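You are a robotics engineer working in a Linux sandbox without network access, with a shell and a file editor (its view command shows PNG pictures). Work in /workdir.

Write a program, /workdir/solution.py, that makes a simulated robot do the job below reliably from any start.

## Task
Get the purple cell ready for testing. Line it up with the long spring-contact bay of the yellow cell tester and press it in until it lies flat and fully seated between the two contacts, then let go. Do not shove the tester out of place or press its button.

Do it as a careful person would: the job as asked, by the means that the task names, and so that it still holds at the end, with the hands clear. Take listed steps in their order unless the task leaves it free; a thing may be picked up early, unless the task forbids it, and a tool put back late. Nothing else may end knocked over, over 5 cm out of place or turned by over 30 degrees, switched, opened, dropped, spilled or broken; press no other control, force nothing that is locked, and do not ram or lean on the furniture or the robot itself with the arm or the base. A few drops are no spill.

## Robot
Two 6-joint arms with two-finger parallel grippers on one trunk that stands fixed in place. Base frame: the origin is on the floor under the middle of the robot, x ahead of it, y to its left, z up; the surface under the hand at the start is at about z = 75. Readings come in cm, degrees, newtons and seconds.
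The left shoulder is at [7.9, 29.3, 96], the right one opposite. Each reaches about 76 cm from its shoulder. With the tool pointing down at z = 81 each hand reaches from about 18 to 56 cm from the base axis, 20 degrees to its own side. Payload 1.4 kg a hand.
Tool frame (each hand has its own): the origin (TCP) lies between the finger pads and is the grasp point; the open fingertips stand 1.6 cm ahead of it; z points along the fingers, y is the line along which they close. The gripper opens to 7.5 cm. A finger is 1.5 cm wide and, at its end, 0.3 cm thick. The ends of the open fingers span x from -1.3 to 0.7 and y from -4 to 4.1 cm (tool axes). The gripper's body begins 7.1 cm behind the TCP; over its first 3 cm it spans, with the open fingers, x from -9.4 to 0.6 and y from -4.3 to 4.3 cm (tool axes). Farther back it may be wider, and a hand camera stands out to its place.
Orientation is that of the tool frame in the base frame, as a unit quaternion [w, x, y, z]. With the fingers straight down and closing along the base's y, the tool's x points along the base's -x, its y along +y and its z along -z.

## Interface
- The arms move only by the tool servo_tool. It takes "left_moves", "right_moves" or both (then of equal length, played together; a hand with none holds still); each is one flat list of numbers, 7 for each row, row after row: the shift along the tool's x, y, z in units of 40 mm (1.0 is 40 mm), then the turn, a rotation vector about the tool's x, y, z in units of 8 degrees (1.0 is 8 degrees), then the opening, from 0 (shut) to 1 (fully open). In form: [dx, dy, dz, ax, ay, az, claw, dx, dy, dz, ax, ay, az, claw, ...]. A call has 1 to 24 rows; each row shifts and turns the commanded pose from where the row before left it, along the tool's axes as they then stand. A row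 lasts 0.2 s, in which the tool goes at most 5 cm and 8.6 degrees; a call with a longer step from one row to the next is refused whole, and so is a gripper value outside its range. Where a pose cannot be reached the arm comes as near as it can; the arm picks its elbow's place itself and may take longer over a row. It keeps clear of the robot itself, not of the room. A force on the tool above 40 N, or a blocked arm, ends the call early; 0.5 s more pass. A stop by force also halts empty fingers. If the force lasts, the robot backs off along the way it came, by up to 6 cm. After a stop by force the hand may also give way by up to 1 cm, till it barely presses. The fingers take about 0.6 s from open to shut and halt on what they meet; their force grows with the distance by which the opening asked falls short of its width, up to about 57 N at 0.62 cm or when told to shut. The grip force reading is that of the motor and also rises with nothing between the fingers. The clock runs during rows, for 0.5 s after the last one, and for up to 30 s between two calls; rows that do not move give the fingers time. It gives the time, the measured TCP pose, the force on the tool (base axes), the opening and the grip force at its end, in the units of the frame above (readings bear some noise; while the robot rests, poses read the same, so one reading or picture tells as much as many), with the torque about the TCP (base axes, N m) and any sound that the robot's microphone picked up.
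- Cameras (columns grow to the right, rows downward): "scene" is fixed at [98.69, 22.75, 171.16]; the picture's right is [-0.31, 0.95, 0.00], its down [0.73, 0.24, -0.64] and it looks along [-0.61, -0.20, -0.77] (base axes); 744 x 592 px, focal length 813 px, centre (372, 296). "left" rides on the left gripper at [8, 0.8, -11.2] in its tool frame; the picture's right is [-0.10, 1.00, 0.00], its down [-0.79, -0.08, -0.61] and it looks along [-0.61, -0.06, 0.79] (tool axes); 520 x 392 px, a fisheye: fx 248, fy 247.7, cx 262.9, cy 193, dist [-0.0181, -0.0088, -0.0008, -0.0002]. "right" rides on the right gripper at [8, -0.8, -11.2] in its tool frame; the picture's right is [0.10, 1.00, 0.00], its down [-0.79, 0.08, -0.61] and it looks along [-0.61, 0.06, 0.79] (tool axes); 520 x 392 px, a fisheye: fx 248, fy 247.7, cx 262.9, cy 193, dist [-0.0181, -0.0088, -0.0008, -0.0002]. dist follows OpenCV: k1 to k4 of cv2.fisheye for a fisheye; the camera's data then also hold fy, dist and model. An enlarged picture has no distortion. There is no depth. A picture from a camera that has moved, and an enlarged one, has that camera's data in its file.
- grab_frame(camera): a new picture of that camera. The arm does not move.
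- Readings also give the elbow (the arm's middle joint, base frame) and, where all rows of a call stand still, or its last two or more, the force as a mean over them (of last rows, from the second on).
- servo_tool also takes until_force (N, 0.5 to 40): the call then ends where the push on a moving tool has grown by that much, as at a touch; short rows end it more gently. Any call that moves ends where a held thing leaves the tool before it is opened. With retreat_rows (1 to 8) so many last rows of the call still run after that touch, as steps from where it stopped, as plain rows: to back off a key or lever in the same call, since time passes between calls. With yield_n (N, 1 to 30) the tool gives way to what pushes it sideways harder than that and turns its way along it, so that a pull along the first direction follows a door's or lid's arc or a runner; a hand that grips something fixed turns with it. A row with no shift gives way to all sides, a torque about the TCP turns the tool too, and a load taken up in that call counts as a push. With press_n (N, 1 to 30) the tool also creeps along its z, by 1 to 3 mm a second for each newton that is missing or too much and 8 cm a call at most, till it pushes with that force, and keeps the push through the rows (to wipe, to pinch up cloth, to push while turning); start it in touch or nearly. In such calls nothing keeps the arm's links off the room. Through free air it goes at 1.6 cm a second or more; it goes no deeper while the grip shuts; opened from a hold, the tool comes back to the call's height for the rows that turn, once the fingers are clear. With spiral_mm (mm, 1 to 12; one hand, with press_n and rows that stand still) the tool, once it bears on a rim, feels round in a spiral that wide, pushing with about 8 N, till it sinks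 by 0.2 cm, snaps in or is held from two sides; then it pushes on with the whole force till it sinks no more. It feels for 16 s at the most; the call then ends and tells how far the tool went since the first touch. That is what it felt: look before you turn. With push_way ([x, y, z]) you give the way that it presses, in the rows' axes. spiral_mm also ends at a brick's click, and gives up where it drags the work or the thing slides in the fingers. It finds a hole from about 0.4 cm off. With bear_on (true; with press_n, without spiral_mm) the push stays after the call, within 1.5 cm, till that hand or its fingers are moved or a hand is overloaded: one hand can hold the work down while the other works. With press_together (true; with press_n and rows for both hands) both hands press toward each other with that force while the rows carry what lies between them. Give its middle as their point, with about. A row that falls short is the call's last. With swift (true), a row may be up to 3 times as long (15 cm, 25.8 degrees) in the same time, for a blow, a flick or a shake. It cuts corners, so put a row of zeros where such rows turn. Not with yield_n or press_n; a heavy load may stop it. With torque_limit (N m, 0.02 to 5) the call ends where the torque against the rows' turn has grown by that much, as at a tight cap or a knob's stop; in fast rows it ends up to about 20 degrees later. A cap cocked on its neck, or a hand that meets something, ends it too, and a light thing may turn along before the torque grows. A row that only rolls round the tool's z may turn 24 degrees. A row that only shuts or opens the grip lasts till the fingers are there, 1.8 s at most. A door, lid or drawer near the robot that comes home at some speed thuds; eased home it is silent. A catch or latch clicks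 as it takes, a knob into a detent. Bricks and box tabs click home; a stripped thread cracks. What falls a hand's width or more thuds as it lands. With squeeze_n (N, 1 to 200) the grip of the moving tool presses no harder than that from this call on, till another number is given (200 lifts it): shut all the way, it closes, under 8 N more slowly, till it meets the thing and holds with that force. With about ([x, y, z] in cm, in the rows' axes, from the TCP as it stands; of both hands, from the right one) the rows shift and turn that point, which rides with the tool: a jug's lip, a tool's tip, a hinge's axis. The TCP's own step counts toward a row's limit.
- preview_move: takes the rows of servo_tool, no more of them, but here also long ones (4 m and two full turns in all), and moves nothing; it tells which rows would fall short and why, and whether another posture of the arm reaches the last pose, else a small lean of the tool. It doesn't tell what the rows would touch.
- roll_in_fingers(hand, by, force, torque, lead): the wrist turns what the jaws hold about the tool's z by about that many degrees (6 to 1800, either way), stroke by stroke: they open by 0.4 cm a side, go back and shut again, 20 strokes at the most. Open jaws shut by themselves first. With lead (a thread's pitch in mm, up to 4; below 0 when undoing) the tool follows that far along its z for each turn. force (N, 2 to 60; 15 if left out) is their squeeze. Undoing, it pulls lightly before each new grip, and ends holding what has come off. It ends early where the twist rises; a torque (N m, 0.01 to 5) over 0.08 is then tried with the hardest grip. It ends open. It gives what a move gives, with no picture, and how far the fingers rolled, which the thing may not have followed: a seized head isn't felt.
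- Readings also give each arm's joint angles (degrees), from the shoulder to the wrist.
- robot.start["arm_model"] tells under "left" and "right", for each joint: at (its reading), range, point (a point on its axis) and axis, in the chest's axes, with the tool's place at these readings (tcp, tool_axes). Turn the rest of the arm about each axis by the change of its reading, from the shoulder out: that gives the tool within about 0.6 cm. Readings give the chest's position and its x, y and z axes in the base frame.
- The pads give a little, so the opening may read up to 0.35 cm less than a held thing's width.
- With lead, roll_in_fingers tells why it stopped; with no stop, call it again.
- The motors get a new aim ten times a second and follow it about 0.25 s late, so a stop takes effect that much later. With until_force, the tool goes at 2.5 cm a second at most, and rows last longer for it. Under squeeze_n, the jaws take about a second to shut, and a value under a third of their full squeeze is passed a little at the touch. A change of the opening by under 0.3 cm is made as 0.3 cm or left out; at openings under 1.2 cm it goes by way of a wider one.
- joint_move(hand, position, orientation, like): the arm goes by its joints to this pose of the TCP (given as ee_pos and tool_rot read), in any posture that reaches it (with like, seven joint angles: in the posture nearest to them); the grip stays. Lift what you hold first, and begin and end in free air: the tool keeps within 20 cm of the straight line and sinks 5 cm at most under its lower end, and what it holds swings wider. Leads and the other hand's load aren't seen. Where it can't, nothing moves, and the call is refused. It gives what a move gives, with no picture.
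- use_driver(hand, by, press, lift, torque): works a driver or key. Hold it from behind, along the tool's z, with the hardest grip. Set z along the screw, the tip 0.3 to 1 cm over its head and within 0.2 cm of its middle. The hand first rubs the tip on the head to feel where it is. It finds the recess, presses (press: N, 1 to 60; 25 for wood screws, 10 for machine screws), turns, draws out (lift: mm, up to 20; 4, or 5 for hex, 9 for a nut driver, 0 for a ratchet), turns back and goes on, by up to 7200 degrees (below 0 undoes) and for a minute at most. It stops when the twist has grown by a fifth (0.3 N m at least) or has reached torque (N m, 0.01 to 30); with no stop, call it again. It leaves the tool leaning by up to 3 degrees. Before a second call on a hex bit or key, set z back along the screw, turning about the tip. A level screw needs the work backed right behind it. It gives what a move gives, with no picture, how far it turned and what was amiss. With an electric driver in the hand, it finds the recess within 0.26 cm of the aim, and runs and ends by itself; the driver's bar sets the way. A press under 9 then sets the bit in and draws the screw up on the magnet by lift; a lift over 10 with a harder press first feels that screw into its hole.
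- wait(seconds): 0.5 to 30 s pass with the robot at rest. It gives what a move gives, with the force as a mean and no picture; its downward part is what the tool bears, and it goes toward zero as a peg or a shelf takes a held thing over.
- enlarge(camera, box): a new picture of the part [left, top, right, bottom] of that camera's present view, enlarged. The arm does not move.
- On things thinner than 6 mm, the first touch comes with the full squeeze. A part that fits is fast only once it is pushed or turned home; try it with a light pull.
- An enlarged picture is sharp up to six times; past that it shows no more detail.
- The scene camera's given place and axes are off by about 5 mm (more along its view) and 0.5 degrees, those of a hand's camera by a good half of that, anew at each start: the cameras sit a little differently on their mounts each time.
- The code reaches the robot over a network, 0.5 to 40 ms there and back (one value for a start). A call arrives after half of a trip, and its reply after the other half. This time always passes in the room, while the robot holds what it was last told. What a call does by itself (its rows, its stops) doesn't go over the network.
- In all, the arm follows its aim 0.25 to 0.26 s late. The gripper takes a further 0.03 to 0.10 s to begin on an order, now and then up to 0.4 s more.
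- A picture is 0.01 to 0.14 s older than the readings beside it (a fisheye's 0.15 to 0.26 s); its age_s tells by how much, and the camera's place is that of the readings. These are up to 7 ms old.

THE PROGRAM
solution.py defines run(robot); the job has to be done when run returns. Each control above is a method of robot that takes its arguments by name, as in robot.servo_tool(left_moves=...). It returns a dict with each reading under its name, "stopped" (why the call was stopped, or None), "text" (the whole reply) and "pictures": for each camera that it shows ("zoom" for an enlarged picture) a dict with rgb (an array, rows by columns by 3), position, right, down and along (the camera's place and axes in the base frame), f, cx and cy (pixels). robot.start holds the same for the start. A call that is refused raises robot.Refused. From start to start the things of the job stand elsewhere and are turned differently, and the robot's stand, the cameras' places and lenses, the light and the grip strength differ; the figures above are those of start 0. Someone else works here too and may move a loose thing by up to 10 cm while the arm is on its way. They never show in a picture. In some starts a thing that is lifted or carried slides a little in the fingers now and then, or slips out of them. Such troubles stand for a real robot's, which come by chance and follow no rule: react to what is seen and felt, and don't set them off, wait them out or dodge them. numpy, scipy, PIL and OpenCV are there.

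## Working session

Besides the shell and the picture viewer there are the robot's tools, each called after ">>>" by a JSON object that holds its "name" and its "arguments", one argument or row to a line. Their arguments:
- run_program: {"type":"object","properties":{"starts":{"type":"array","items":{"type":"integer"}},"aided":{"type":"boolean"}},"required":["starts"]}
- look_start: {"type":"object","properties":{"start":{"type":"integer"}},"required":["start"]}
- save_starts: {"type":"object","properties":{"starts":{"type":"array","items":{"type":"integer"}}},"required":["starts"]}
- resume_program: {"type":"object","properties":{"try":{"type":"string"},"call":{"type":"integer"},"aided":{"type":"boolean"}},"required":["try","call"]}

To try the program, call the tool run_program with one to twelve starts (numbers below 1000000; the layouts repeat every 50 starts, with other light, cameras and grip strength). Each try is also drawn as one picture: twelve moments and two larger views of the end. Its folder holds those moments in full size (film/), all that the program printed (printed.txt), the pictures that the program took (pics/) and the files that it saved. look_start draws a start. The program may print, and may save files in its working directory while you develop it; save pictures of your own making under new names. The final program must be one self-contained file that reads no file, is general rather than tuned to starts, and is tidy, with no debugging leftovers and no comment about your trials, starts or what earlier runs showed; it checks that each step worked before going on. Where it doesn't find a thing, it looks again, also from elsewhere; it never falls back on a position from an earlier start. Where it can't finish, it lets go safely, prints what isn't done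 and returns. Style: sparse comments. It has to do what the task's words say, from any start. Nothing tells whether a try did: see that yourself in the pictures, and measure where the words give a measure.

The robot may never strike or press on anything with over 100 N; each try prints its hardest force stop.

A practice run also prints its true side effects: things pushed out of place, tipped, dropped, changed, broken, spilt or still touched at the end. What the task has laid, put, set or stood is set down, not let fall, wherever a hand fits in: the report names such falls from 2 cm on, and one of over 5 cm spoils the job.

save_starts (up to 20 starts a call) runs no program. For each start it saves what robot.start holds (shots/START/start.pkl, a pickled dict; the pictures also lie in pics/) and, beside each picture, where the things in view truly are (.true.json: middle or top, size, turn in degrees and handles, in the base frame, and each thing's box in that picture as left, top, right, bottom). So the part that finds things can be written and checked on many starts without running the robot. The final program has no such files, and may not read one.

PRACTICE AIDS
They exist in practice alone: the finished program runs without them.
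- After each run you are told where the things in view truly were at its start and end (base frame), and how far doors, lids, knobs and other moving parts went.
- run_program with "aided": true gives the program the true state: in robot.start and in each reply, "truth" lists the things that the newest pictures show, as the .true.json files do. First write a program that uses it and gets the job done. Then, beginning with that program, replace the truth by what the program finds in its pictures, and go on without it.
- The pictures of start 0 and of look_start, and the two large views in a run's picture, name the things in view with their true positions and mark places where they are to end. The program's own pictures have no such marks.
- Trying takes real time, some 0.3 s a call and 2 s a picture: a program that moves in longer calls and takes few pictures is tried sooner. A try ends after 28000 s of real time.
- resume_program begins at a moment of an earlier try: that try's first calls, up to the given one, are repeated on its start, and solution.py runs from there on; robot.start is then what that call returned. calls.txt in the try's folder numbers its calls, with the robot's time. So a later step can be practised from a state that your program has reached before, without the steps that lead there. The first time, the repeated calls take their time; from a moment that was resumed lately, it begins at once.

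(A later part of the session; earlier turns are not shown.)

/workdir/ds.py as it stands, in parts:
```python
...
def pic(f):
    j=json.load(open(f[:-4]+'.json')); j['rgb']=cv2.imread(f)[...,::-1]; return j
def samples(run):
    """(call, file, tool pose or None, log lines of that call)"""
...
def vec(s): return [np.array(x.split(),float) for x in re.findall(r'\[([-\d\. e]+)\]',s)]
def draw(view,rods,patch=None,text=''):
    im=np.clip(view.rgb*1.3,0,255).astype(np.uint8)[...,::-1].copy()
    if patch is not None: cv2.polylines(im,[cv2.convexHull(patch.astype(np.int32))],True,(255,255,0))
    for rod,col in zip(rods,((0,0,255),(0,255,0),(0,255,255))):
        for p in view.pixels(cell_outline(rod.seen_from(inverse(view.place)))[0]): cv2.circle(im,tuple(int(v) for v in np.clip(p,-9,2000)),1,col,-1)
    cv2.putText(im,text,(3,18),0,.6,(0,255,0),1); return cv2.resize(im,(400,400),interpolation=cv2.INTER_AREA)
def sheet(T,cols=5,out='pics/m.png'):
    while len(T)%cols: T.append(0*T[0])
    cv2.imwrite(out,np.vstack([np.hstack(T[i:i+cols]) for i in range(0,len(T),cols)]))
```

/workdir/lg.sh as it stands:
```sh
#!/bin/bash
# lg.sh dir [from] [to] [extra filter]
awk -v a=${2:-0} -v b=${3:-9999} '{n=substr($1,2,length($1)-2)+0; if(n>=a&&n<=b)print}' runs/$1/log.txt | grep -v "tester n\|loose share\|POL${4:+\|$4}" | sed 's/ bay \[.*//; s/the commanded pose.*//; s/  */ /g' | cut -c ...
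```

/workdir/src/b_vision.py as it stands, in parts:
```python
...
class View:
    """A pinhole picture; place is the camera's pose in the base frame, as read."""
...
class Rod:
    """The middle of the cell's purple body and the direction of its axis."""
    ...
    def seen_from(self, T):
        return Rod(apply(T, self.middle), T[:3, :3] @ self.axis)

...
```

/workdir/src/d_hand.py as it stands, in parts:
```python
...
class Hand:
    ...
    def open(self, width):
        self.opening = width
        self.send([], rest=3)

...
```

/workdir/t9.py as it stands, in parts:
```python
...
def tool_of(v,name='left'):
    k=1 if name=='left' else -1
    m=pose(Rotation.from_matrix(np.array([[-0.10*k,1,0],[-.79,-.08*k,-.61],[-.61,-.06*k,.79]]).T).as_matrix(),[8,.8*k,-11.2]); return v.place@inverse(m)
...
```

>>> {"name": "run_program", "arguments": {
  "starts": [14,25,18,2,6,7],
  "aided": true
}}

```text
start 14: the program ran to its end; ended at 90 s after 74 calls; force stops 0; side effects: none; picture: runs/025_start14/film.png
truly, at the start (base frame, cm): lithium cell middle [31.2, -9.0, 75.7], turned -147.0 degrees; tester bay top [45.3, 4.2, 76.2], turned 45.0 degrees; left pad reverse key middle [39.0, -20.6, 77.5], slid to -0.0 (shut 0.0, open 0.2); left pad inner key middle [39.1, -22.4, 77.5], slid to -0.0 (shut 0.0, open 0.2); right pad reverse key middle [34.9, -25.7, 77.5], slid to -0.0 (shut 0.0, open 0.2); right pad inner key middle [36.7, -25.7, 77.5], slid to -0.0 (shut 0.0, open 0.2); remote control lid middle [37.5, -23.4, 77.0], turned to -0.0 degrees (shut 0.0, open 125.0); left pad outer key middle [41.0, -20.4, 77.5], slid to -0.0 (shut 0.0, open 0.2); left pad forward key middle [41.1, -22.3, 77.5], slid to -0.0 (shut 0.0, open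 0.2); right pad outer key middle [35.1, -27.5, 77.5], slid to -0.0 (shut 0.0, open 0.2); right pad forward key middle [36.9, -27.5, 77.5], slid to -0.0 (shut 0.0, open 0.2); lithium cell middle [35.9, -22.1, 75.9], turned -129.0 degrees; remote control middle [37.6, -23.5, 76.0], turned -129.0 degrees; near small motor flag middle [36.0, -31.3, 75.8], turned to -0.0 degrees (shut 0.0, open 360.0); near small motor middle [36.4, -31.7, 75.8], turned 53.0 degrees; test button middle [45.0, 7.4, 76.5], slid to -0.0 (shut 0.0, open 0.2)
truly, at the end (base frame, cm): lithium cell middle [45.5, 4.2, 76.9], turned 45.0 degrees; tester bay top [45.5, 4.2, 76.2], turned 46.0 degrees; test button middle [45.0, 7.4, 76.5], slid to -0.0 (shut 0.0, open 0.2); cell tester middle [43.6, 6.0, 76.2], turned 46.0 degrees; craft stick offcut middle [58.5, 5.4, 75.1], turned -35.0 degrees; craft stick middle [54.8, -7.4, 75.1], turned -132.0 degrees; craft stick middle [60.5, -1.7, 75.1], turned -127.0 degrees; craft stick middle [59.6, -4.6, 75.1], turned -132.0 degrees; lithium cell middle [18.4, -41.8, 76.1], turned -134.0 degrees; right pad outer key middle [35.1, -27.5, 77.5], slid to -0.0 (shut 0.0, open 0.2); near gear motor flag middle [33.3, -32.7, 75.5], turned to 0.0 degrees (shut 0.0, open 360.0); right pad reverse key middle [34.9, -25.7, 77.5], slid to -0.0 (shut 0.0, open 0.2); near gear motor middle [35.4, -33.5, 75.5], turned 71.0 degrees; cell tray middle [20.2, -43.5, 75.7], turned -135.0 degrees; right pad forward key middle [36.9, -27.5, 77.5], slid to -0.0 (shut 0.0, open 0.2); near small motor flag middle [36.0, -31.3, 75.8], turned to -0.0 degrees (shut 0.0, open 360.0)
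truly, parts that move: left pad reverse key slides from 0 (shut) to 2 (open) mm: -0 at the start, -0 to -0 on the way, -0 at the end; left pad inner key slides from 0 (shut) to 2 (open) mm: -0 at the start, -0 to -0 on the way, -0 at the end; right pad reverse key slides from 0 (shut) to 2 (open) mm: -0 at the start, -0 to -0 on the way, -0 at the end; right pad inner key slides from 0 (shut) to 2 (open) mm: -0 at the start, -0 to -0 on the way, -0 at the end; remote control lid turns from 0 (shut) to 125 (open) degrees: -0 at the start, -0 to -0 on the way, -0 at the end; left pad outer key slides from 0 (shut) to 2 (open) mm: -0 at the start, -0 to -0 on the way, -0 at the end; left pad forward key slides from 0 (shut) to 2 (open) mm: -0 at the start, -0 to -0 on the way, -0 at the end; right pad outer key slides from 0 (shut) to 2 (open) mm: -0 at the start, -0 to -0 on the way, -0 at the end
The cell is seated in the tester.
TRUE [0.  0.  1.9] yaw 45.0 bay [45.5, 4.2] 46.0

start 25: the program ran to its end; ended at 381 s after 362 calls; force stops 0; side effects: none; picture: runs/025_start25/film.png
truly, at the start (base frame, cm): lithium cell middle [32.0, -8.3, 75.7], turned -154.0 degrees; tester bay top [48.9, 7.7, 76.2], turned 45.0 degrees; right pad reverse key middle [38.4, -22.2, 77.5], slid to -0.0 (shut 0.0, open 0.2); cell tester middle [47.0, 9.5, 76.2], turned 45.0 degrees; right pad outer key middle [38.6, -24.0, 77.5], slid to -0.0 (shut 0.0, open 0.2); test button middle [48.5, 10.9, 76.5], slid to -0.0 (shut 0.0, open 0.2); right pad inner key middle [40.2, -22.1, 77.5], slid to -0.0 (shut 0.0, open 0.2); remote control lid middle [41.0, -19.8, 77.0], turned to -0.0 degrees (shut 0.0, open 125.0); left pad reverse key middle [42.6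, -17.0, 77.5], slid to -0.0 (shut 0.0, open 0.2); lithium cell middle [39.4, -18.6, 75.9], turned -129.0 degrees; left pad inner key middle [42.7, -18.9, 77.5], slid to -0.0 (shut 0.0, open 0.2); right pad forward key middle [40.5, -24.0, 77.5], slid to -0.0 (shut 0.0, open 0.2); left pad outer key middle [44.6, -16.8, 77.5], slid to -0.0 (shut 0.0, open 0.2); left pad forward key middle [44.6, -18.8, 77.5], slid to -0.0 (shut 0.0, open 0.2); remote control middle [41.1, -20.0, 76.0], turned -129.0 degrees; near gear motor flag middle [36.9, -29.2, 75.5], turned to 0.0 degrees (shut 0.0, open 360.0)
truly, at the end (base frame, cm): lithium cell middle [48.9, 7.8, 76.9], turned 43.0 degrees; tester bay top [48.9, 7.8, 76.2], turned 45.0 degrees; test button middle [48.5, 11.0, 76.5], slid to -0.0 (shut 0.0, open 0.2); cell tester middle [47.0, 9.6, 76.2], turned 45.0 degrees; craft stick offcut middle [62.0, 9.0, 75.1], turned -35.0 degrees; craft stick middle [58.3, -3.9, 75.1], turned -132.0 degrees; craft stick middle [60.7, -2.5, 75.1], turned -125.0 degrees; lithium cell middle [22.0, -38.2, 76.1], turned -134.0 degrees; craft stick middle [64.1, 1.8, 75.1], turned -127.0 degrees; craft stick middle [63.1, -1.1, 75.1], turned -132.0 degrees; cell tray middle [23.7, -40.0, 75.7], turned -135.0 degrees; near gear motor flag middle [36.9, -29.2, 75.5], turned to 0.0 degrees (shut 0.0, open 360.0); near gear motor middle [39.0, -30.0, 75.5], turned 71.0 degrees; right pad outer key middle [38.6, -24.0, 77.5], slid to -0.0 (shut 0.0, open 0.2); spare motor middle [12.3, -42.1, 75.8], turned -75.0 degrees; left pad outer key middle [44.6, -16.8, 77.5], slid to -0.0 (shut 0.0, open 0.2)
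truly, parts that move: right pad reverse key slides from 0 (shut) to 2 (open) mm: -0 at the start, -0 to -0 on the way, -0 at the end; right pad outer key slides from 0 (shut) to 2 (open) mm: -0 at the start, -0 to -0 on the way, -0 at the end; test button slides from 0 (shut) to 2 (open) mm: -0 at the start, -0 to -0 on the way, -0 at the end; right pad inner key slides from 0 (shut) to 2 (open) mm: -0 at the start, -0 to -0 on the way, -0 at the end; remote control lid turns from 0 (shut) to 125 (open) degrees: -0 at the start, -0 to -0 on the way, -0 at the end; left pad reverse key slides from 0 (shut) to 2 (open) mm: -0 at the start, -0 to -0 on the way, -0 at the end; left pad inner key slides from 0 (shut) to 2 (open) mm: -0 at the start, -0 to -0 on the way, -0 at the end; right pad forward key slides from 0 (shut) to 2 (open) mm: -0 at the start, -0 to -0 on the way, -0 at the end
TROUBLE the cell is not where it was
TROUBLE the cell is not where it was
TROUBLE the cell is not to be seen in the fingers
TROUBLE the cell is not to be seen in the fingers
TROUBLE the cell is not to be seen in the fingers
The cell is seated in the tester.
TRUE [0.  0.  1.9] yaw 43.0 bay [48.9, 7.8] 45.0

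start 18: the program ran to its end; ended at 123 s after 107 calls; force stops 0; side effects: none; picture: runs/025_start18/film.png
truly, at the start (base frame, cm): lithium cell middle [40.2, -5.1, 75.7], turned -160.0 degrees; tester bay top [52.4, 4.2, 76.2], turned 45.0 degrees; right pad reverse key middle [41.9, -25.7, 77.5], slid to -0.0 (shut 0.0, open 0.2); right pad inner key middle [43.8, -25.7, 77.5], slid to -0.0 (shut 0.0, open 0.2); right pad outer key middle [42.1, -27.5, 77.5], slid to -0.0 (shut 0.0, open 0.2); left pad reverse key middle [46.1, -20.6, 77.5], slid to -0.0 (shut 0.0, open 0.2); remote control lid middle [44.6, -23.4, 77.0], turned to -0.0 degrees (shut 0.0, open 125.0); left pad inner key middle [46.2, -22.4, 77.5], slid to -0.0 (shut 0.0, open 0.2); lithium cell middle [43.0, -22.1, 75.9], turned -129.0 degrees; right pad forward key middle [44.0, -27.5, 77.5], slid to -0.0 (shut 0.0, open 0.2); left pad outer key middle [48.1, -20.4, 77.5], slid to -0.0 (shut 0.0, open 0.2); left pad forward key middle [48.2, -22.3, 77.5], slid to -0.0 (shut 0.0, open 0.2); remote control middle [44.6, -23.5, 76.0], turned -129.0 degrees; near small motor flag middle [43.0, -31.3, 75.8], turned to -0.0 degrees (shut 0.0, open 360.0); near small motor middle [43.4, -31.7, 75.8], turned 53.0 degrees; near gear motor flag middle [40.4, -32.7, 75.5], turned to 0.0 degrees (shut 0.0, open 360.0)
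truly, at the end (base frame, cm): lithium cell middle [52.4, 4.1, 76.9], turned 47.0 degrees; tester bay top [52.4, 4.1, 76.2], turned 44.0 degrees; test button middle [52.0, 7.3, 76.5], slid to -0.0 (shut 0.0, open 0.2); cell tester middle [50.5, 5.9, 76.2], turned 44.0 degrees; craft stick middle [61.9, -7.4, 75.1], turned -132.0 degrees; craft stick middle [64.3, -6.0, 75.1], turned -125.0 degrees; lithium cell middle [25.5, -41.8, 76.1], turned -134.0 degrees; cell tray middle [27.2, -43.5, 75.7], turned -135.0 degrees; spare motor middle [15.9, -45.6, 75.8], turned -75.0 degrees; near gear motor flag middle [40.4, -32.7, 75.5], turned to 0.0 degrees (shut 0.0, open 360.0); right pad outer key middle [42.1, -27.5, 77.5], slid to -0.0 (shut 0.0, open 0.2); right pad reverse key middle [41.9, -25.7, 77.5], slid to -0.0 (shut 0.0, open 0.2); left pad outer key middle [48.1, -20.4, 77.5], slid to -0.0 (shut 0.0, open 0.2); near gear motor middle [42.5, -33.5, 75.5], turned 71.0 degrees; left pad reverse key middle [46.1, -20.6, 77.5], slid to -0.0 (shut 0.0, open 0.2); near small motor flag middle [43.0, -31.3, 75.8], turned to -0.0 degrees (shut 0.0, open 360.0)
truly, parts that move: right pad reverse key slides from 0 (shut) to 2 (open) mm: -0 at the start, -0 to -0 on the way, -0 at the end; right pad inner key slides from 0 (shut) to 2 (open) mm: -0 at the start, -0 to -0 on the way, -0 at the end; right pad outer key slides from 0 (shut) to 2 (open) mm: -0 at the start, -0 to -0 on the way, -0 at the end; left pad reverse key slides from 0 (shut) to 2 (open) mm: -0 at the start, -0 to -0 on the way, -0 at the end; remote control lid turns from 0 (shut) to 125 (open) degrees: -0 at the start, -0 to -0 on the way, -0 at the end; left pad inner key slides from 0 (shut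) to 2 (open) mm: -0 at the start, -0 to -0 on the way, -0 at the end; right pad forward key slides from 0 (shut) to 2 (open) mm: -0 at the start, -0 to -0 on the way, -0 at the end; left pad outer key slides from 0 (shut) to 2 (open) mm: -0 at the start, -0 to -0 on the way, -0 at the end
The cell is seated in the tester.
TRUE [0.  0.  1.9] yaw 47.0 bay [52.4, 4.1] 44.0

start 2: the program ran to its end; ended at 148 s after 148 calls; force stops 0; side effects: none; picture: runs/025_start2/film.png
truly, at the start (base frame, cm): lithium cell middle [40.0, -6.3, 75.7], turned -102.0 degrees; tester bay top [55.9, 7.7, 76.2], turned 45.0 degrees; right pad reverse key middle [45.5, -22.2, 77.5], slid to -0.0 (shut 0.0, open 0.2); right pad outer key middle [45.7, -24.0, 77.5], slid to -0.0 (shut 0.0, open 0.2); right pad inner key middle [47.3, -22.1, 77.5], slid to -0.0 (shut 0.0, open 0.2); lithium cell middle [46.5, -18.6, 75.9], turned -129.0 degrees; remote control lid middle [48.1, -19.8, 77.0], turned to -0.0 degrees (shut 0.0, open 125.0); left pad reverse key middle [49.7, -17.0, 77.5], slid to -0.0 (shut 0.0, open 0.2); right pad forward key middle [47.6, -24.0, 77.5], slid to -0.0 (shut 0.0, open 0.2); left pad inner key middle [49.7, -18.9, 77.5], slid to -0.0 (shut 0.0, open 0.2); remote control middle [48.2, -20.0, 76.0], turned -129.0 degrees; left pad outer key middle [51.6, -16.8, 77.5], slid to -0.0 (shut 0.0, open 0.2); left pad forward key middle [51.7, -18.8, 77.5], slid to -0.0 (shut 0.0, open 0.2); near small motor middle [47.0, -28.1, 75.8], turned 53.0 degrees; near gear motor middle [46.0, -30.0, 75.5], turned 71.0 degrees; test button middle [55.6, 10.9, 76.5], slid to -0.0 (shut 0.0, open 0.2)
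truly, at the end (base frame, cm): lithium cell middle [55.6, 7.8, 76.9], turned 45.0 degrees; tester bay top [55.6, 7.9, 76.2], turned 45.0 degrees; test button middle [55.3, 11.0, 76.5], slid to -0.0 (shut 0.0, open 0.2); cell tester middle [53.8, 9.7, 76.2], turned 45.0 degrees; craft stick offcut middle [69.1, 9.0, 75.1], turned -35.0 degrees; craft stick middle [65.4, -3.9, 75.1], turned -132.0 degrees; lithium cell middle [29.0, -38.2, 76.1], turned -134.0 degrees; craft stick middle [67.8, -2.5, 75.1], turned -125.0 degrees; craft stick middle [71.1, 1.8, 75.1], turned -127.0 degrees; craft stick middle [70.2, -1.1, 75.1], turned -132.0 degrees; cell tray middle [30.8, -40.0, 75.7], turned -135.0 degrees; spare motor middle [19.4, -42.1, 75.8], turned -75.0 degrees; solder coil middle [21.2, -48.1, 75.4], turned -135.0 degrees; left pad outer key middle [51.6, -16.8, 77.5], slid to -0.0 (shut 0.0, open 0.2); left pad reverse key middle [49.7, -17.0, 77.5], slid to -0.0 (shut 0.0, open 0.2); brass tip cleaner middle [29.0, -52.3, 76.1], turned -135.0 degrees
truly, parts that move: right pad reverse key slides from 0 (shut) to 2 (open) mm: -0 at the start, -0 to -0 on the way, -0 at the end; right pad outer key slides from 0 (shut) to 2 (open) mm: -0 at the start, -0 to -0 on the way, -0 at the end; right pad inner key slides from 0 (shut) to 2 (open) mm: -0 at the start, -0 to -0 on the way, -0 at the end; remote control lid turns from 0 (shut) to 125 (open) degrees: -0 at the start, -0 to -0 on the way, -0 at the end; left pad reverse key slides from 0 (shut) to 2 (open) mm: -0 at the start, -0 to -0 on the way, -0 at the end; right pad forward key slides from 0 (shut) to 2 (open) mm: -0 at the start, -0 to -0 on the way, -0 at the end; left pad inner key slides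 from 0 (shut) to 2 (open) mm: -0 at the start, -0 to -0 on the way, -0 at the end; left pad outer key slides from 0 (shut) to 2 (open) mm: -0 at the start, -0 to -0 on the way, -0 at the end
The cell is seated in the tester.
TRUE [-0.07 -0.07  1.9 ] yaw 45.0 bay [55.6, 7.9] 45.0

start 6: the program ran to its end; ended at 108 s after 102 calls; force stops 0; side effects: none; picture: runs/025_start6/film.png
truly, at the start (base frame, cm): lithium cell middle [39.2, -7.6, 75.7], turned 148.0 degrees; tester bay top [52.4, 4.2, 76.2], turned 45.0 degrees; right pad reverse key middle [41.9, -25.7, 77.5], slid to -0.0 (shut 0.0, open 0.2); right pad outer key middle [42.1, -27.5, 77.5], slid to -0.0 (shut 0.0, open 0.2); right pad inner key middle [43.8, -25.7, 77.5], slid to -0.0 (shut 0.0, open 0.2); left pad reverse key middle [46.1, -20.5, 77.5], slid to -0.0 (shut 0.0, open 0.2); lithium cell middle [43.0, -22.1, 75.9], turned -129.0 degrees; remote control lid middle [44.6, -23.4, 77.0], turned to -0.0 degrees (shut 0.0, open 125.0); left pad inner key middle [46.2, -22.4, 77.5], slid to -0.0 (shut 0.0, open 0.2); right pad forward key middle [44.0, -27.5, 77.5], slid to -0.0 (shut 0.0, open 0.2); left pad outer key middle [48.1, -20.4, 77.5], slid to -0.0 (shut 0.0, open 0.2); remote control middle [44.6, -23.5, 76.0], turned -129.0 degrees; left pad forward key middle [48.2, -22.3, 77.5], slid to -0.0 (shut 0.0, open 0.2); cell tester middle [50.6, 6.0, 76.2], turned 45.0 degrees; test button middle [52.0, 7.4, 76.5], slid to -0.0 (shut 0.0, open 0.2); near gear motor flag middle [40.4, -32.7, 75.5], turned to 0.0 degrees (shut 0.0, open 360.0)
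truly, at the end (base frame, cm): lithium cell middle [52.4, 4.2, 76.9], turned 45.0 degrees; tester bay top [52.4, 4.2, 76.2], turned 45.0 degrees; test button middle [52.0, 7.4, 76.5], slid to -0.0 (shut 0.0, open 0.2); cell tester middle [50.6, 6.0, 76.2], turned 45.0 degrees; craft stick middle [61.9, -7.4, 75.1], turned -132.0 degrees; craft stick middle [64.3, -6.0, 75.1], turned -125.0 degrees; craft stick middle [67.6, -1.7, 75.1], turned -127.0 degrees; craft stick middle [66.7, -4.6, 75.1], turned -132.0 degrees; lithium cell middle [25.5, -41.8, 76.1], turned -134.0 degrees; cell tray middle [27.2, -43.5, 75.7], turned -135.0 degrees; spare motor middle [15.9, -45.6, 75.8], turned -75.0 degrees; near gear motor flag middle [40.4, -32.7, 75.5], turned to 0.0 degrees (shut 0.0, open 360.0); right pad outer key middle [42.1, -27.5, 77.5], slid to -0.0 (shut 0.0, open 0.2); left pad outer key middle [48.1, -20.4, 77.5], slid to -0.0 (shut 0.0, open 0.2); right pad reverse key middle [41.9, -25.7, 77.5], slid to -0.0 (shut 0.0, open 0.2); near gear motor middle [42.5, -33.5, 75.5], turned 71.0 degrees
truly, parts that move: right pad reverse key slides from 0 (shut) to 2 (open) mm: -0 at the start, -0 to -0 on the way, -0 at the end; right pad outer key slides from 0 (shut) to 2 (open) mm: -0 at the start, -0 to -0 on the way, -0 at the end; right pad inner key slides from 0 (shut) to 2 (open) mm: -0 at the start, -0 to -0 on the way, -0 at the end; left pad reverse key slides from 0 (shut) to 2 (open) mm: -0 at the start, -0 to -0 on the way, -0 at the end; remote control lid turns from 0 (shut) to 125 (open) degrees: -0 at the start, -0 to -0 on the way, -0 at the end; left pad inner key slides from 0 (shut) to 2 (open) mm: -0 at the start, -0 to -0 on the way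, -0 at the end; right pad forward key slides from 0 (shut) to 2 (open) mm: -0 at the start, -0 to -0 on the way, -0 at the end; left pad outer key slides from 0 (shut) to 2 (open) mm: -0 at the start, -0 to -0 on the way, -0 at the end
The cell is seated in the tester.
TRUE [0.  0.  1.9] yaw 45.0 bay [52.4, 4.2] 45.0

start 7: the program ran to its end; ended at 75 s after 59 calls; force stops 0; side effects: none; picture: runs/025_start7/film.png
truly, at the start (base frame, cm): lithium cell middle [41.3, -5.1, 75.7], turned 136.0 degrees; tester bay top [52.4, 4.2, 76.2], turned 45.0 degrees; left pad reverse key middle [46.1, -20.5, 77.5], slid to -0.0 (shut 0.0, open 0.2); lithium cell middle [43.0, -22.1, 75.9], turned -129.0 degrees; right pad reverse key middle [41.9, -25.7, 77.5], slid to -0.0 (shut 0.0, open 0.2); remote control lid middle [44.6, -23.4, 77.0], turned to -0.0 degrees (shut 0.0, open 125.0); left pad inner key middle [46.2, -22.4, 77.5], slid to -0.0 (shut 0.0, open 0.2); right pad inner key middle [43.8, -25.7, 77.5], slid to -0.0 (shut 0.0, open 0.2); right pad outer key middle [42.1, -27.5, 77.5], slid to -0.0 (shut 0.0, open 0.2); left pad outer key middle [48.1, -20.4, 77.5], slid to -0.0 (shut 0.0, open 0.2); remote control middle [44.6, -23.5, 76.0], turned -129.0 degrees; left pad forward key middle [48.2, -22.3, 77.5], slid to -0.0 (shut 0.0, open 0.2); right pad forward key middle [44.0, -27.5, 77.5], slid to -0.0 (shut 0.0, open 0.2); cell tester middle [50.6, 6.0, 76.2], turned 45.0 degrees; test button middle [52.0, 7.4, 76.5], slid to -0.0 (shut 0.0, open 0.2); near small motor middle [43.4, -31.6, 75.8], turned 53.0 degrees
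truly, at the end (base frame, cm): lithium cell middle [52.4, 4.1, 76.9], turned 45.0 degrees; tester bay top [52.4, 4.1, 76.2], turned 45.0 degrees; test button middle [52.1, 7.3, 76.5], slid to -0.0 (shut 0.0, open 0.2); cell tester middle [50.6, 6.0, 76.2], turned 45.0 degrees; craft stick offcut middle [65.5, 5.5, 75.1], turned -35.0 degrees; craft stick middle [61.9, -7.4, 75.1], turned -132.0 degrees; craft stick middle [64.3, -6.0, 75.1], turned -125.0 degrees; craft stick middle [67.6, -1.7, 75.1], turned -127.0 degrees; lithium cell middle [25.5, -41.8, 76.1], turned -134.0 degrees; craft stick middle [66.7, -4.6, 75.1], turned -132.0 degrees; cell tray middle [27.2, -43.5, 75.7], turned -135.0 degrees; spare motor middle [15.9, -45.6, 75.8], turned -75.0 degrees; right pad outer key middle [42.1, -27.5, 77.5], slid to -0.0 (shut 0.0, open 0.2); right pad reverse key middle [41.9, -25.7, 77.5], slid to -0.0 (shut 0.0, open 0.2); near gear motor middle [42.5, -33.5, 75.5], turned 71.0 degrees; left pad outer key middle [48.1, -20.4, 77.5], slid to -0.0 (shut 0.0, open 0.2)
truly, parts that move: left pad reverse key slides from 0 (shut) to 2 (open) mm: -0 at the start, -0 to -0 on the way, -0 at the end; right pad reverse key slides from 0 (shut) to 2 (open) mm: -0 at the start, -0 to -0 on the way, -0 at the end; remote control lid turns from 0 (shut) to 125 (open) degrees: -0 at the start, -0 to -0 on the way, -0 at the end; left pad inner key slides from 0 (shut) to 2 (open) mm: -0 at the start, -0 to -0 on the way, -0 at the end; right pad inner key slides from 0 (shut) to 2 (open) mm: -0 at the start, -0 to -0 on the way, -0 at the end; right pad outer key slides from 0 (shut) to 2 (open) mm: -0 at the start, -0 to -0 on the way, -0 at the end; left pad outer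 key slides from 0 (shut) to 2 (open) mm: -0 at the start, -0 to -0 on the way, -0 at the end; left pad forward key slides from 0 (shut) to 2 (open) mm: -0 at the start, -0 to -0 on the way, -0 at the end
The cell is seated in the tester.
TRUE [0.  0.  1.9] yaw 45.0 bay [52.4, 4.1] 45.0
```

```bash
cd /workdir && ./lg.sh 025_start25 0 400 "down\|held" | sed 's/ lead \[[^]]*\]//' | head -150
```

```text
[2] tester [48.29 8.26 75. ] [0.71 0.71 0. ]
[3] cell [31.77 -7.88 76.41] [-0.9 -0.44 0.01] 2.6
[3] plan left 1 0 18 None
[6] cell [31.78 -8.21 75.93] [-0.86 -0.5 -0.11] 3.7
[10] TROUBLE the cell is not where it was TRUE [-16.55 5.09 0.7 ] yaw -95.0
[13] tester [48.28 8.26 75. ] [ 0.71 0.71 -0. ]
[14] cell [32.9 0.09 75.94] [-0.1 -0.99 -0.01] 1.8
[14] plan left -1 0 18 None
[19] TROUBLE the cell is not where it was TRUE [-16.55 5.09 0.7 ] yaw -95.0
[22] tester [48.29 8.26 75. ] [ 0.71 0.71 -0. ]
[23] cell [32.8 0.08 75.86] [-0.11 -0.99 -0.01] 3.0
[23] plan left -1 0 18 None
[25] cell [33.33 0.69 76.06] [-0.04 -0.99 0.13] 2.2
[27] cell [33.37 0.47 76.09] [-0.04 -1. -0.06] 3.3
[34] cell [33.25 0.43 76.2 ] [-0.04 -1. 0.05] 4.2
[43] shut 1.29 [-0.08 0.03 0.13] TRUE [-16.76 5.3 0.8 ] yaw -97.0
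[48] carry -1.0 12 25.40695272036861 TRUE [-16.69 5.52 4.7 ] yaw -96.0
[51] at [-0.19 0.79 4.87] [-0. -5.37 6.25] 0.12 TRUE [-0.21 0.92 5.2 ] yaw 40.0
[53] at [0.63 0.35 5.11] [-0. 7.44 -1.43] -2.26 TRUE [0.57 0.42 5.3 ] yaw 46.0
[55] at [-0.47 -0.38 4.47] [-0. 1.09 -1.94] 0.52 TRUE [-0.57 -0.28 4.7 ] yaw 46.0
[57] at [-0.04 0.01 3.74] [-0. 0.37 -0.32] 1.19 TRUE [-0.14 0.14 4. ] yaw 45.0
[59] at [-0.07 0.16 3.28] [-0. 0.06 -1.41] 1.14 TRUE [-0.07 0.21 3.4 ] yaw 45.0
[61] at [-0.02 0.1 3.13] [-0. 0.55 0.16] -0.09 TRUE [-0.07 0.21 3.2 ] yaw 44.0
[63] at [ 0.04 -0.01 2.76] [0. 0.85 0.33] 1.25 TRUE [-0.07 0.07 2.9 ] yaw 44.0
[65] at [0.01 0. 2.67] [0. 0.73 0.46] 1.58 TRUE [-0.07 0.07 2.9 ] yaw 44.0
[67] at [-0. 0.01 2.67] [-0. 0.67 0.51] 2.57 TRUE [-0.07 0.07 2.9 ] yaw 44.0
[67] blocked -0.0031824691268815264 2.6674656240826806 0.011721985835976043
[70] at [-0.12 0.3 3.26] [-0. 0.46 -0.18] -3.05 TRUE [-0.21 0.35 3.4 ] yaw 44.0
[72] at [0.06 0.12 3.34] [-0. 0.9 0.05] -0.66 TRUE [-0.07 0.21 3.5 ] yaw 44.0
[74] at [ 0.19 -0.11 2.99] [-0. 1.27 0.08] 2.29 TRUE [ 0.14 -0. 3.1 ] yaw 44.0
[74] blocked 0.19497935735587163 2.9866035797384143 0.022158091007324653
[77] at [ 0.2 -0.05 3.22] [0. 1.12 0.08] -2.67 TRUE [0.07 0.07 3.4 ] yaw 44.0
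[79] at [ 0.12 -0. 3.27] [-0. 0.91 0.08] -0.74 TRUE [0.07 0.07 3.4 ] yaw 44.0
[81] at [0.14 0.04 2.95] [0. 0.7 0.08] 1.93 TRUE [-0. 0.14 3.2 ] yaw 44.0
[83] at [0.14 0.04 2.99] [-0. 0.48 -0.07] 2.91 TRUE [0.07 0.07 3.2 ] yaw 44.0
[85] at [0.14 0.06 3.07] [-0. 0.29 -0.23] 4.49 TRUE [0.07 0.07 3.2 ] yaw 44.0
[85] blocked 0.14355429059442543 3.06857670772672 0.005081967435610686
[88] at [0.09 0.15 3.25] [-0. 0.04 -0.41] -2.09 TRUE [-0. 0.14 3.4 ] yaw 44.0
[90] at [-0.03 -0.02 3.3 ] [-0. -0.36 -0.15] -1.18 TRUE [-0.07 0.07 3.4 ] yaw 44.0
[92] at [-0.13 0.08 3.45] [ 0. -0.67 0.2 ] -0.26 TRUE [-0.28 0.14 3.5 ] yaw 43.0
[94] at [-0.19 0.17 2.93] [ 0. -0.84 0.06] 1.11 TRUE [-0.21 0.21 3. ] yaw 43.0
[96] at [-0.18 0.17 2.94] [-0. -1.14 -0. ] 2.48 TRUE [-0.21 0.21 3. ] yaw 43.0
[98] at [-0.18 0.16 2.92] [ 0. -1.45 -0.01] 4.14 TRUE [-0.21 0.21 3. ] yaw 43.0
[98] blocked -0.17768615282912265 2.923658443687131 -0.02538590382449978
[101] at [-0.12 0.07 3.42] [ 0. -1.24 0.23] -2.35 TRUE [-0.21 0.07 3.5 ] yaw 43.0
[103] at [-1.12 -0.15 2.31] [ 0. -67.14 21.46] -1.01 TRUE [-0.07 0.21 3.3 ] yaw 44.0
[106] carry -1.0 0 -44.55628465369607 TRUE [ 0.14 -0. 5.7 ] yaw 44.0
[108] at [0.04 0.17 5.04] [-0. -3.85 1.45] -0.57 TRUE [-0.64 0.21 6.7 ] yaw 42.0
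[110] at [0.17 0.04 4.42] [0. 0.41 0.3 ] 1.42 TRUE [-0.57 -0. 6.1 ] yaw 44.0
[112] at [0.05 0. 3.68] [-0. 1.81 -0.65] 1.21 TRUE [-0.71 -0. 5.3 ] yaw 45.0
[114] at [0.07 0.07 3.65] [-0. -2.51 0.25] -0.49 TRUE [-0.64 0.07 5.3 ] yaw 45.0
[116] at [0.64 0.03 3.91] [ 0. 1.54 -0.25] 2.02 TRUE [-0.14 0. 5.5 ] yaw 45.0
[118] at [ 0.12 -0.12 3.45] [-0. -8.34 -1.2 ] 0.87 TRUE [-0.64 -0.07 5.2 ] yaw 46.0
[120] TROUBLE the cell is not to be seen in the fingers TRUE [-1.2 -0.07 5.6 ] yaw 43.0
[124] tester [48.29 8.23 75. ] [0.71 0.71 0. ]
[124] carry -1.0 0 -57.411370197360796 TRUE [-1.2 0.07 6.7 ] yaw 42.0
[126] at [0.91 1.09 4.93] [0. 2.63 1.99] -1.57 TRUE [-1.13 1.13 6.6 ] yaw 34.0
[128] TROUBLE the cell is not to be seen in the fingers TRUE [-2.05 0.21 6.7 ] yaw 42.0
[131] tester [48.28 8.23 75. ] [0.71 0.71 0. ]
[131] carry -1.0 0 -54.699522492934165 TRUE [-2.05 0.21 6.7 ] yaw 42.0
[133] at [-0.13 1.01 5.4 ] [-0. 6.57 4.08] -1.77 TRUE [-1.98 1.13 6.8 ] yaw 34.0
[135] at [-0.48 0.12 5.41] [-0. 0.95 4.15] -2.75 TRUE [-2.12 0.28 7. ] yaw 43.0
[137] at [ 0.08 -0.19 4.63] [ 0. -2.88 3.38] 1.46 TRUE [-1.56 0. 6.3 ] yaw 51.0
[139] at [0.52 0.3 3.87] [ 0. 3.19 -1.25] 1.23 TRUE [-1.27 0.42 5.4 ] yaw 58.0
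[141] at [-0.28 -0.15 3.62] [ 0. -0.67 -0.08] -2.39 TRUE [-1.98 -0. 5.3 ] yaw 56.0
[143] at [-0.17 0.01 3.79] [ 0. 1.29 -0.51] -0.95 TRUE [-1.84 0.14 5.4 ] yaw 55.0
[145] at [-0.04 -0.04 3.91] [ 0. 0.78 -0.33] -0.78 TRUE [-1.77 0.07 5.5 ] yaw 55.0
[147] at [-0.04 -0.31 3.76] [ 0. 1.89 -0.77] 1.87 TRUE [-1.77 -0.21 5.3 ] yaw 57.0
[149] at [ 0.04 -0.1 3.68] [-0. 1.72 -0.5 ] 0.06 TRUE [-1.7 -0. 5.2] yaw 56.0
[151] at [0.05 0. 3.38] [ 0. 1.59 -0.34] 1.47 TRUE [-1.7 0.14 4.9 ] yaw 55.0
[153] at [-0.04 0.11 3.32] [-0. 1.1 -0.27] -0.01 TRUE [-1.77 0.21 4.9 ] yaw 54.0
[155] at [ 0.05 -0.27 3.22] [-0. 1.2 -0.18] 3.64 TRUE [-1.7 -0.14 4.8 ] yaw 55.0
[157] at [ 0.06 -0.26 3.18] [ 0. 0.29 -0.35] 0.93 TRUE [-1.7 -0.14 4.8 ] yaw 55.0
[159] at [ 0.05 -0.24 3.2 ] [-0. 0.41 -0.64] 1.09 TRUE [-1.7 -0.14 4.8 ] yaw 56.0
[161] at [ 0.04 -0.26 3.19] [-0. 0.36 -0.47] 0.44 TRUE [-1.7 -0.14 4.8 ] yaw 56.0
[163] at [ 0.03 -0.24 3.19] [-0. 0.3 -0.37] -0.22 TRUE [-1.7 -0.14 4.8 ] yaw 56.0
[165] at [ 0.1 -0.06 3.17] [ 0. 0.19 -0.55] 2.93 TRUE [-1.63 0.07 4.8 ] yaw 55.0
[167] at [ 0.09 -0.06 3.17] [-0. 0.16 -0.42] 0.97 TRUE [-1.63 0.07 4.8 ] yaw 55.0
[169] at [ 0.13 -0.06 3.15] [-0. 0.03 -0.23] 0.5 TRUE [-1.63 0.07 4.8 ] yaw 55.0
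[171] at [ 0.13 -0.03 3.19] [-0. 1.13 -0.74] -0.35 TRUE [-1.63 0.07 4.8 ] yaw 55.0
[173] at [ 0.1 -0.01 3.17] [-0. 0.48 -0.94] -0.09 TRUE [-1.56 -0. 4.8 ] yaw 55.0
[175] at [ 0.08 -0.06 3.13] [ 0. -0.42 0.11] -0.07 TRUE [-1.56 -0. 4.8 ] yaw 53.0
[177] at [0.11 0.02 3.18] [ 0. 1.01 -0.05] 2.88 TRUE [-1.63 0.07 4.8 ] yaw 52.0
[179] at [0.07 0.08 3.2 ] [ 0. 1.02 -0.15] 1.58 TRUE [-1.56 0.14 4.8 ] yaw 51.0
[181] at [0.05 0.11 3.19] [0. 0.75 0.09] 0.1 TRUE [-1.56 0.14 4.8 ] yaw 51.0
[183] at [0.04 0.1 3.16] [0. 0.02 0.54] 3.33 TRUE [-1.56 0.14 4.8 ] yaw 51.0
[185] at [0.1 0.09 3.16] [0. 0.37 0.26] 4.96 TRUE [-1.56 0.14 4.8 ] yaw 51.0
[185] blocked 0.10347603045414161 3.1559514002229037 0.006411834442693614
[188] at [0.12 0.09 3.63] [-0. 1.42 0.28] -2.65 TRUE [-1.56 0.14 5.2 ] yaw 52.0
[190] at [0.01 0.03 3.55] [0. 1.5 0.06] -1.13 TRUE [-1.63 0.07 5.1 ] yaw 52.0
[192] at [-0.01 0.13 3.21] [0. 2.18 0.04] 1.91 TRUE [-1.63 0.21 4.8 ] yaw 51.0
[194] at [0.02 0.07 3.18] [0. 0.15 0.5 ] 3.16 TRUE [-1.56 0.14 4.8 ] yaw 51.0
[196] at [ 0.14 -0.03 3.17] [-0. 1.15 0.33] 5.11 TRUE [-1.56 -0. 4.7 ] yaw 51.0
[196] blocked 0.14150550048139593 3.1736837275405207 0.020147634841484095
[199] at [0.13 0.06 3.61] [-0. 0.84 0.33] -3.03 TRUE [-1.48 0.07 5.3 ] yaw 51.0
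[201] at [-0.04 0.08 3.67] [-0. 0.47 0.65] -0.94 TRUE [-1.7 0.14 5.2 ] yaw 51.0
[203] at [ 0. -0.03 3.21] [-0. 0.61 0.22] 1.88 TRUE [-1.63 0.07 4.8 ] yaw 51.0
[205] at [ 0.02 -0.06 3.18] [-0. -0.01 0.54] 3.1 TRUE [-1.63 0.07 4.8 ] yaw 51.0
[207] at [ 0.08 -0.2 3.17] [0. 0.58 0.68] 4.31 TRUE [-1.56 -0.14 4.8 ] yaw 51.0
[207] blocked 0.08034175502651181 3.1683164444264804 0.010051441466809096
[210] at [ 0.09 -0.07 3.51] [0. 1.09 0.54] -2.74 TRUE [-1.56 -0. 5.1 ] yaw 51.0
[212] at [ 0.12 -0.04 3.37] [-0. 0.86 0.75] 1.51 TRUE [-1.56 -0. 5. ] yaw 51.0
[214] at [ 0.12 -0.02 3.14] [-0. 0.99 1.08] 3.22 TRUE [-1.48 0.07 4.7 ] yaw 51.0
[216] at [ 0.12 -0.04 3.14] [0. 0.12 0.68] 4.38 TRUE [-1.48 0.07 4.7 ] yaw 51.0
[218] at [ 0.27 -0.2 3.11] [0. 0.15 1.22] 5.94 TRUE [-1.41 -0.14 4.7 ] yaw 51.0
[218] blocked 0.27087970291494884 3.105105645117135 0.0026284323818383947
[221] at [ 0.28 -0.08 3.55] [-0. 1.35 1.11] -2.65 TRUE [-1.41 -0. 5.1 ] yaw 51.0
[223] at [ 0.19 -0.01 3.56] [0. 1.48 0.6 ] -0.56 TRUE [-1.48 0.07 5.1 ] yaw 52.0
[225] at [ 0.07 -0.1 3.47] [0. 0.46 0.44] -1.39 TRUE [-1.56 -0. 5.1 ] yaw 53.0
[227] at [ 0.1 -0.07 3.16] [0. 0.02 0.45] 1.54 TRUE [-1.56 -0. 4.8 ] yaw 54.0
[229] at [ 0.11 -0.06 3.16] [0. 0.29 0.43] 3.6 TRUE [-1.56 -0. 4.8 ] yaw 54.0
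[231] at [ 0.14 -0.08 3.16] [0. 0.46 0.51] 4.97 TRUE [-1.56 -0. 4.7 ] yaw 54.0
[231] blocked 0.13772904479821563 3.155212126948811 0.008088991957882026
[234] at [0.15 0.11 3.51] [0. 0.41 0.42] -2.92 TRUE [-1.48 0.21 5.1 ] yaw 53.0
[236] at [0.01 0.02 3.42] [0. 0.69 0.71] -0.92 TRUE [-1.63 0.07 5. ] yaw 53.0
[238] at [-0.11 0.06 3.36] [ 0. 0.04 -0.08] -0.14 TRUE [-1.7 0.14 5. ] yaw 54.0
[240] at [-0.1 -0.09 3.21] [-0. -0.24 0.04] 2.94 TRUE [-1.7 -0. 4.8] yaw 55.0
[242] at [-0.06 -0.12 3.2 ] [ 0. -0.34 0.23] 3.57 TRUE [-1.7 -0. 4.8] yaw 55.0
[244] at [ 0.07 -0.2 3.15] [ 0. -0.3 0.43] 5.52 TRUE [-1.63 -0.07 4.8 ] yaw 55.0
[244] blocked 0.0708590684028843 3.1547336147255436 -0.005242908137224743
[247] at [ 0.09 -0.11 3.67] [-0. 1.6 0.38] -2.41 TRUE [-1.63 0.07 5.2 ] yaw 56.0
[249] at [-0.03 -0.04 3.45] [0. 0.13 0.57] -1.53 TRUE [-1.7 0.14 5.1 ] yaw 55.0
[251] at [-0.07 0.22 3.38] [0. 0.25 0.08] -1.22 TRUE [-1.77 0.35 5. ] yaw 55.0
[253] at [-0.06 0.01 3.31] [ 0. -0.21 0.04] 1.79 TRUE [-1.7 0.14 4.9 ] yaw 56.0
[255] TROUBLE the cell is not to be seen in the fingers TRUE [-1.7 0.14 4.8 ] yaw 56.0
[258] carry -1.0 0 -47.85714089237358 TRUE [-1.63 -0.21 7.6 ] yaw 61.0
[278] tester [48.28 8.23 75. ] [ 0.71 0.7 -0. ]
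[279] cell [31.58 -1.22 75.35] [-0.3 -0.95 -0.03] 4.7
[279] plan left -1 0 18 None
[282] cell [32.68 -0.59 75.65] [-0.22 -0.97 0.12] 3.4
[284] cell [32.78 -0.69 76.08] [-0.21 -0.98 -0.01] 3.9
[287] cell [32.74 -0.73 76.01] [-0.21 -0.98 -0.02] 4.5
[294] shut 1.3 [ 0.19 -0.13 0.41] TRUE [-17.68 4.53 0.7 ] yaw -106.0
[299] carry -1.0 12 24.8902732533804 TRUE [-17.61 4.74 4.4 ] yaw -106.0
[302] at [-0.05 0.79 5.15] [0. 2.96 3.95] 0.63 TRUE [-0.07 0.92 5.3 ] yaw 40.0
[304] at [-0. 0.24 4.05] [ 0. 0.06 -0.13] 0.44 TRUE [-0.07 0.35 4.3 ] yaw 44.0
[306] at [0.02 0.22 3.22] [ 0. -0.11 -0.4 ] 1.17 TRUE [-0.07 0.35 3.5 ] yaw 44.0
[308] at [ 0.2 -0.12 2.94] [ 0. 0.22 -0.36] 2.54 TRUE [ 0.14 -0. 3.2 ] yaw 44.0
[308] blocked 0.20401517249631468 2.938754640292103 0.0038836071064150225
[311] at [ 0.27 -0.23 3.66] [ 0. 0.16 -0.45] -2.06 TRUE [ 0.14 -0.14 3.9 ] yaw 44.0
[313] at [ 0.18 -0.02 3.69] [ 0. -0.08 -0.21] -0.65 TRUE [0.07 0.07 3.8 ] yaw 44.0
[315] at [-0.2 0.3 3.45] [ 0. -1.02 -0.18] -0.98 TRUE [-0.28 0.42 3.6 ] yaw 44.0
[317] at [-0.14 0.3 3.4 ] [-0. -0.76 -0.06] -0.56 TRUE [-0.21 0.35 3.6 ] yaw 44.0
[319] at [ 0.11 -0.13 3.31] [ 0. -0.15 -0.25] -0.51 TRUE [0. 0. 3.5] yaw 44.0
[321] at [0. 0.04 3.2 ] [ 0. -0.38 -0.04] -1.11 TRUE [-0.07 0.07 3.5 ] yaw 44.0
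[323] at [ 0.15 -0.23 3.1 ] [-0. -0.13 -0.5 ] 1.09 TRUE [ 0.07 -0.21 3.3 ] yaw 44.0
[323] blocked 0.1548570340664122 3.1001696492178468 -0.002239698803520367
[326] at [ 0.13 -0.17 3.14] [ 0. -0.24 -0.56] -1.95 TRUE [ 0.07 -0.07 3.4 ] yaw 44.0
[326] blocked 0.1275148515342744 3.1360272101246522 -0.004102179364905451
[329] at [ 0.17 -0.22 3.39] [ 0. -0.13 -0.53] -2.44 TRUE [ 0.07 -0.07 3.6 ] yaw 44.0
```

```bash
cd /workdir && python t9.py 025
```

```text
025_start14
   n13 mean [-0.27 -0.19 -0.26 -0.19  0.41  0.02  0.    0.37] sd [0.09 0.23 0.33 0.03 0.48]
025_start18
   n26 mean [-0.25 -0.19 -0.13 -0.13  0.36 -0.06 -0.03  0.35] sd [0.11 0.12 0.1  0.03 0.09]
025_start2
   n43 mean [-0.06 -0.08 -0.07 -0.09  0.72 -0.04 -0.06  0.71] sd [0.03 0.05 0.04 0.03 0.03]
025_start25
   n90 mean [-1.64 -1.59 -0.16 -0.07  0.25 -0.21 -0.09  0.24] sd [0.75 0.2  0.2  0.17 0.06]
   n21 mean [-0.09 -0.2  -0.09 -0.24  0.45 -0.08 -0.22  0.45] sd [0.03 0.02 0.05 0.02 0.03]
025_start6
   n24 mean [-0.06 -0.11  0.07  0.02  0.62 -0.06 -0.11  0.66] sd [0.03 0.07 0.07 0.03 0.03]
025_start7
   n6 mean [-0.03 -0.08 -0.11 -0.13  0.48  0.   -0.06  0.47] sd [0.03 0.06 0.04 0.03 0.02]
```

```bash
cd /workdir && cat > t10.py <<'E'
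exec(open('/workdir/t9.py').read().split("if __name__")[0])
T=[]
for a in sys.argv[1:]:
    run,cs=a.split(':'); cs=[int(c) for c in cs.split(',')]
    for c,f,ls in samples('runs/'+run):
        if c in cs:
            v=View(pic(f)); h=[l for l in ls if l.strip().startswith('held')]
            rods=[Rod(*vec(h[0])[:2]).seen_from(tool_of(v))] if h and not os.environ.get('BARE') else []
            im=draw(v,rods,None,f'{run[4:]} {c}')
            T.append(im)
sheet(T,4)
E
BARE=1 python t10.py 025_start25:48,51,65,101,103,108,304 025_start14:$(grep -m4 "] at " runs/025_start14/log.txt | sed 's/\].*//;s/\[//' | tail -2 | paste -sd,) 025_start18:$(grep -m6 "] at " runs/025_start18/log.txt | sed 's/\].*//;s/\[//' | tail -1| paste -sd,) 025_start2:$(grep -m6 "] at " runs/025_start2/log.txt | sed 's/\].*//;s/\[//' | tail -1| paste -sd,) 025_start7:$(grep -m6 "] at " runs/025_start7/log.txt | sed 's/\].*//;s/\[//' | tail -1| paste -sd,); ./lg.sh 025_start25 43 110 "down\|] at" | cut -c1-100 | head -40
```

```text
[43] shut 1.29 [-0.08 0.03 0.13] TRUE [-16.76 5.3 0.8 ] yaw -97.0
[44] held [-0.36 -0.12 1.06] [-0.9 -0.01 -0.43] 0.47 1.29
[48] held [-0.36 -0.12 1.06] [-0.9 -0.01 -0.43] 0.46 1.29
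[48] carry -1.0 12 25.40695272036861 TRUE [-16.69 5.52 4.7 ] yaw -96.0
[51] held [-0.49 -0.09 1.28] [-0.96 -0.01 -0.29] 0.28 1.29
[53] held [-0.46 -0.06 1.13] [-0.91 -0. -0.42] 0.45 1.29
[55] held [-0.5 -0.06 1.17] [-0.9 0. -0.43] 0.42 1.29
[57] held [-0.48 -0.08 1.18] [-0.9 -0. -0.43] 0.3 1.29
[59] held [-0.46 -0.02 1.08] [-0.9 0.01 -0.43] 0.21 1.29
[61] held [-0.4 -0.05 1.02] [-0.9 0.01 -0.43] 0.24 1.29
[63] held [-0.46 -0.07 1.14] [-0.9 0. -0.43] 0.26 1.29
[65] held [-0.47 -0.07 1.14] [-0.9 -0. -0.43] 0.21 1.29
[67] held [-0.46 -0.07 1.14] [-0.9 -0. -0.43] 0.32 1.29
[67] blocked -0.0031824691268815264 2.6674656240826806 0.011721985835976043
[70] held [-0.4 -0.03 1.02] [-0.9 0.01 -0.43] 0.24 1.29
[72] held [-0.43 -0.06 1.06] [-0.9 0. -0.43] 0.23 1.29
[74] held [-0.46 -0.07 1.11] [-0.9 0. -0.43] 0.25 1.29
[74] blocked 0.19497935735587163 2.9866035797384143 0.022158091007324653
[77] held [-0.47 -0.08 1.08] [-0.9 0. -0.43] 0.26 1.29
[79] held [-0.44 -0.08 1.1 ] [-0.9 0. -0.43] 0.3 1.29
[81] held [-0.51 -0.06 1.14] [-0.9 0. -0.43] 0.24 1.29
[83] held [-0.48 -0.05 1.12] [-0.9 0. -0.43] 0.24 1.29
[85] held [-0.45 -0.05 1.07] [-0.9 0. -0.43] 0.23 1.29
[85] blocked 0.14355429059442543 3.06857670772672 0.005081967435610686
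[88] held [-0.42 -0. 1.02] [-0.9 0.01 -0.43] 0.22 1.29
[90] held [-0.46 -0.04 1.07] [-0.9 0. -0.43] 0.26 1.29
[92] held [-0.42 -0.05 1.04] [-0.9 0. -0.43] 0.23 1.29
[94] held [-0.43 -0.05 1.02] [-0.9 0.01 -0.43] 0.25 1.29
[96] held [-0.41 -0.04 1.02] [-0.9 0.01 -0.43] 0.21 1.29
[98] held [-0.41 -0.04 1.02] [-0.9 0.01 -0.43] 0.23 1.29
[98] blocked -0.17768615282912265 2.923658443687131 -0.02538590382449978
[101] held [-0.42 -0.05 1.05] [-0.9 0. -0.43] 0.24 1.29
[103] held [ 0.27 -0.09 2.38] [-0.71 -0.05 0.7 ] 0.5 1.29
[106] carry -1.0 0 -44.55628465369607 TRUE [ 0.14 -0. 5.7 ] yaw 44.0
[108] held [ 0.45 -0.06 2.56] [-0.66 -0.04 0.75] 0.47 1.29
[110] held [ 0.43 -0.07 2.52] [-0.67 -0.04 0.74] 0.3 1.29
```

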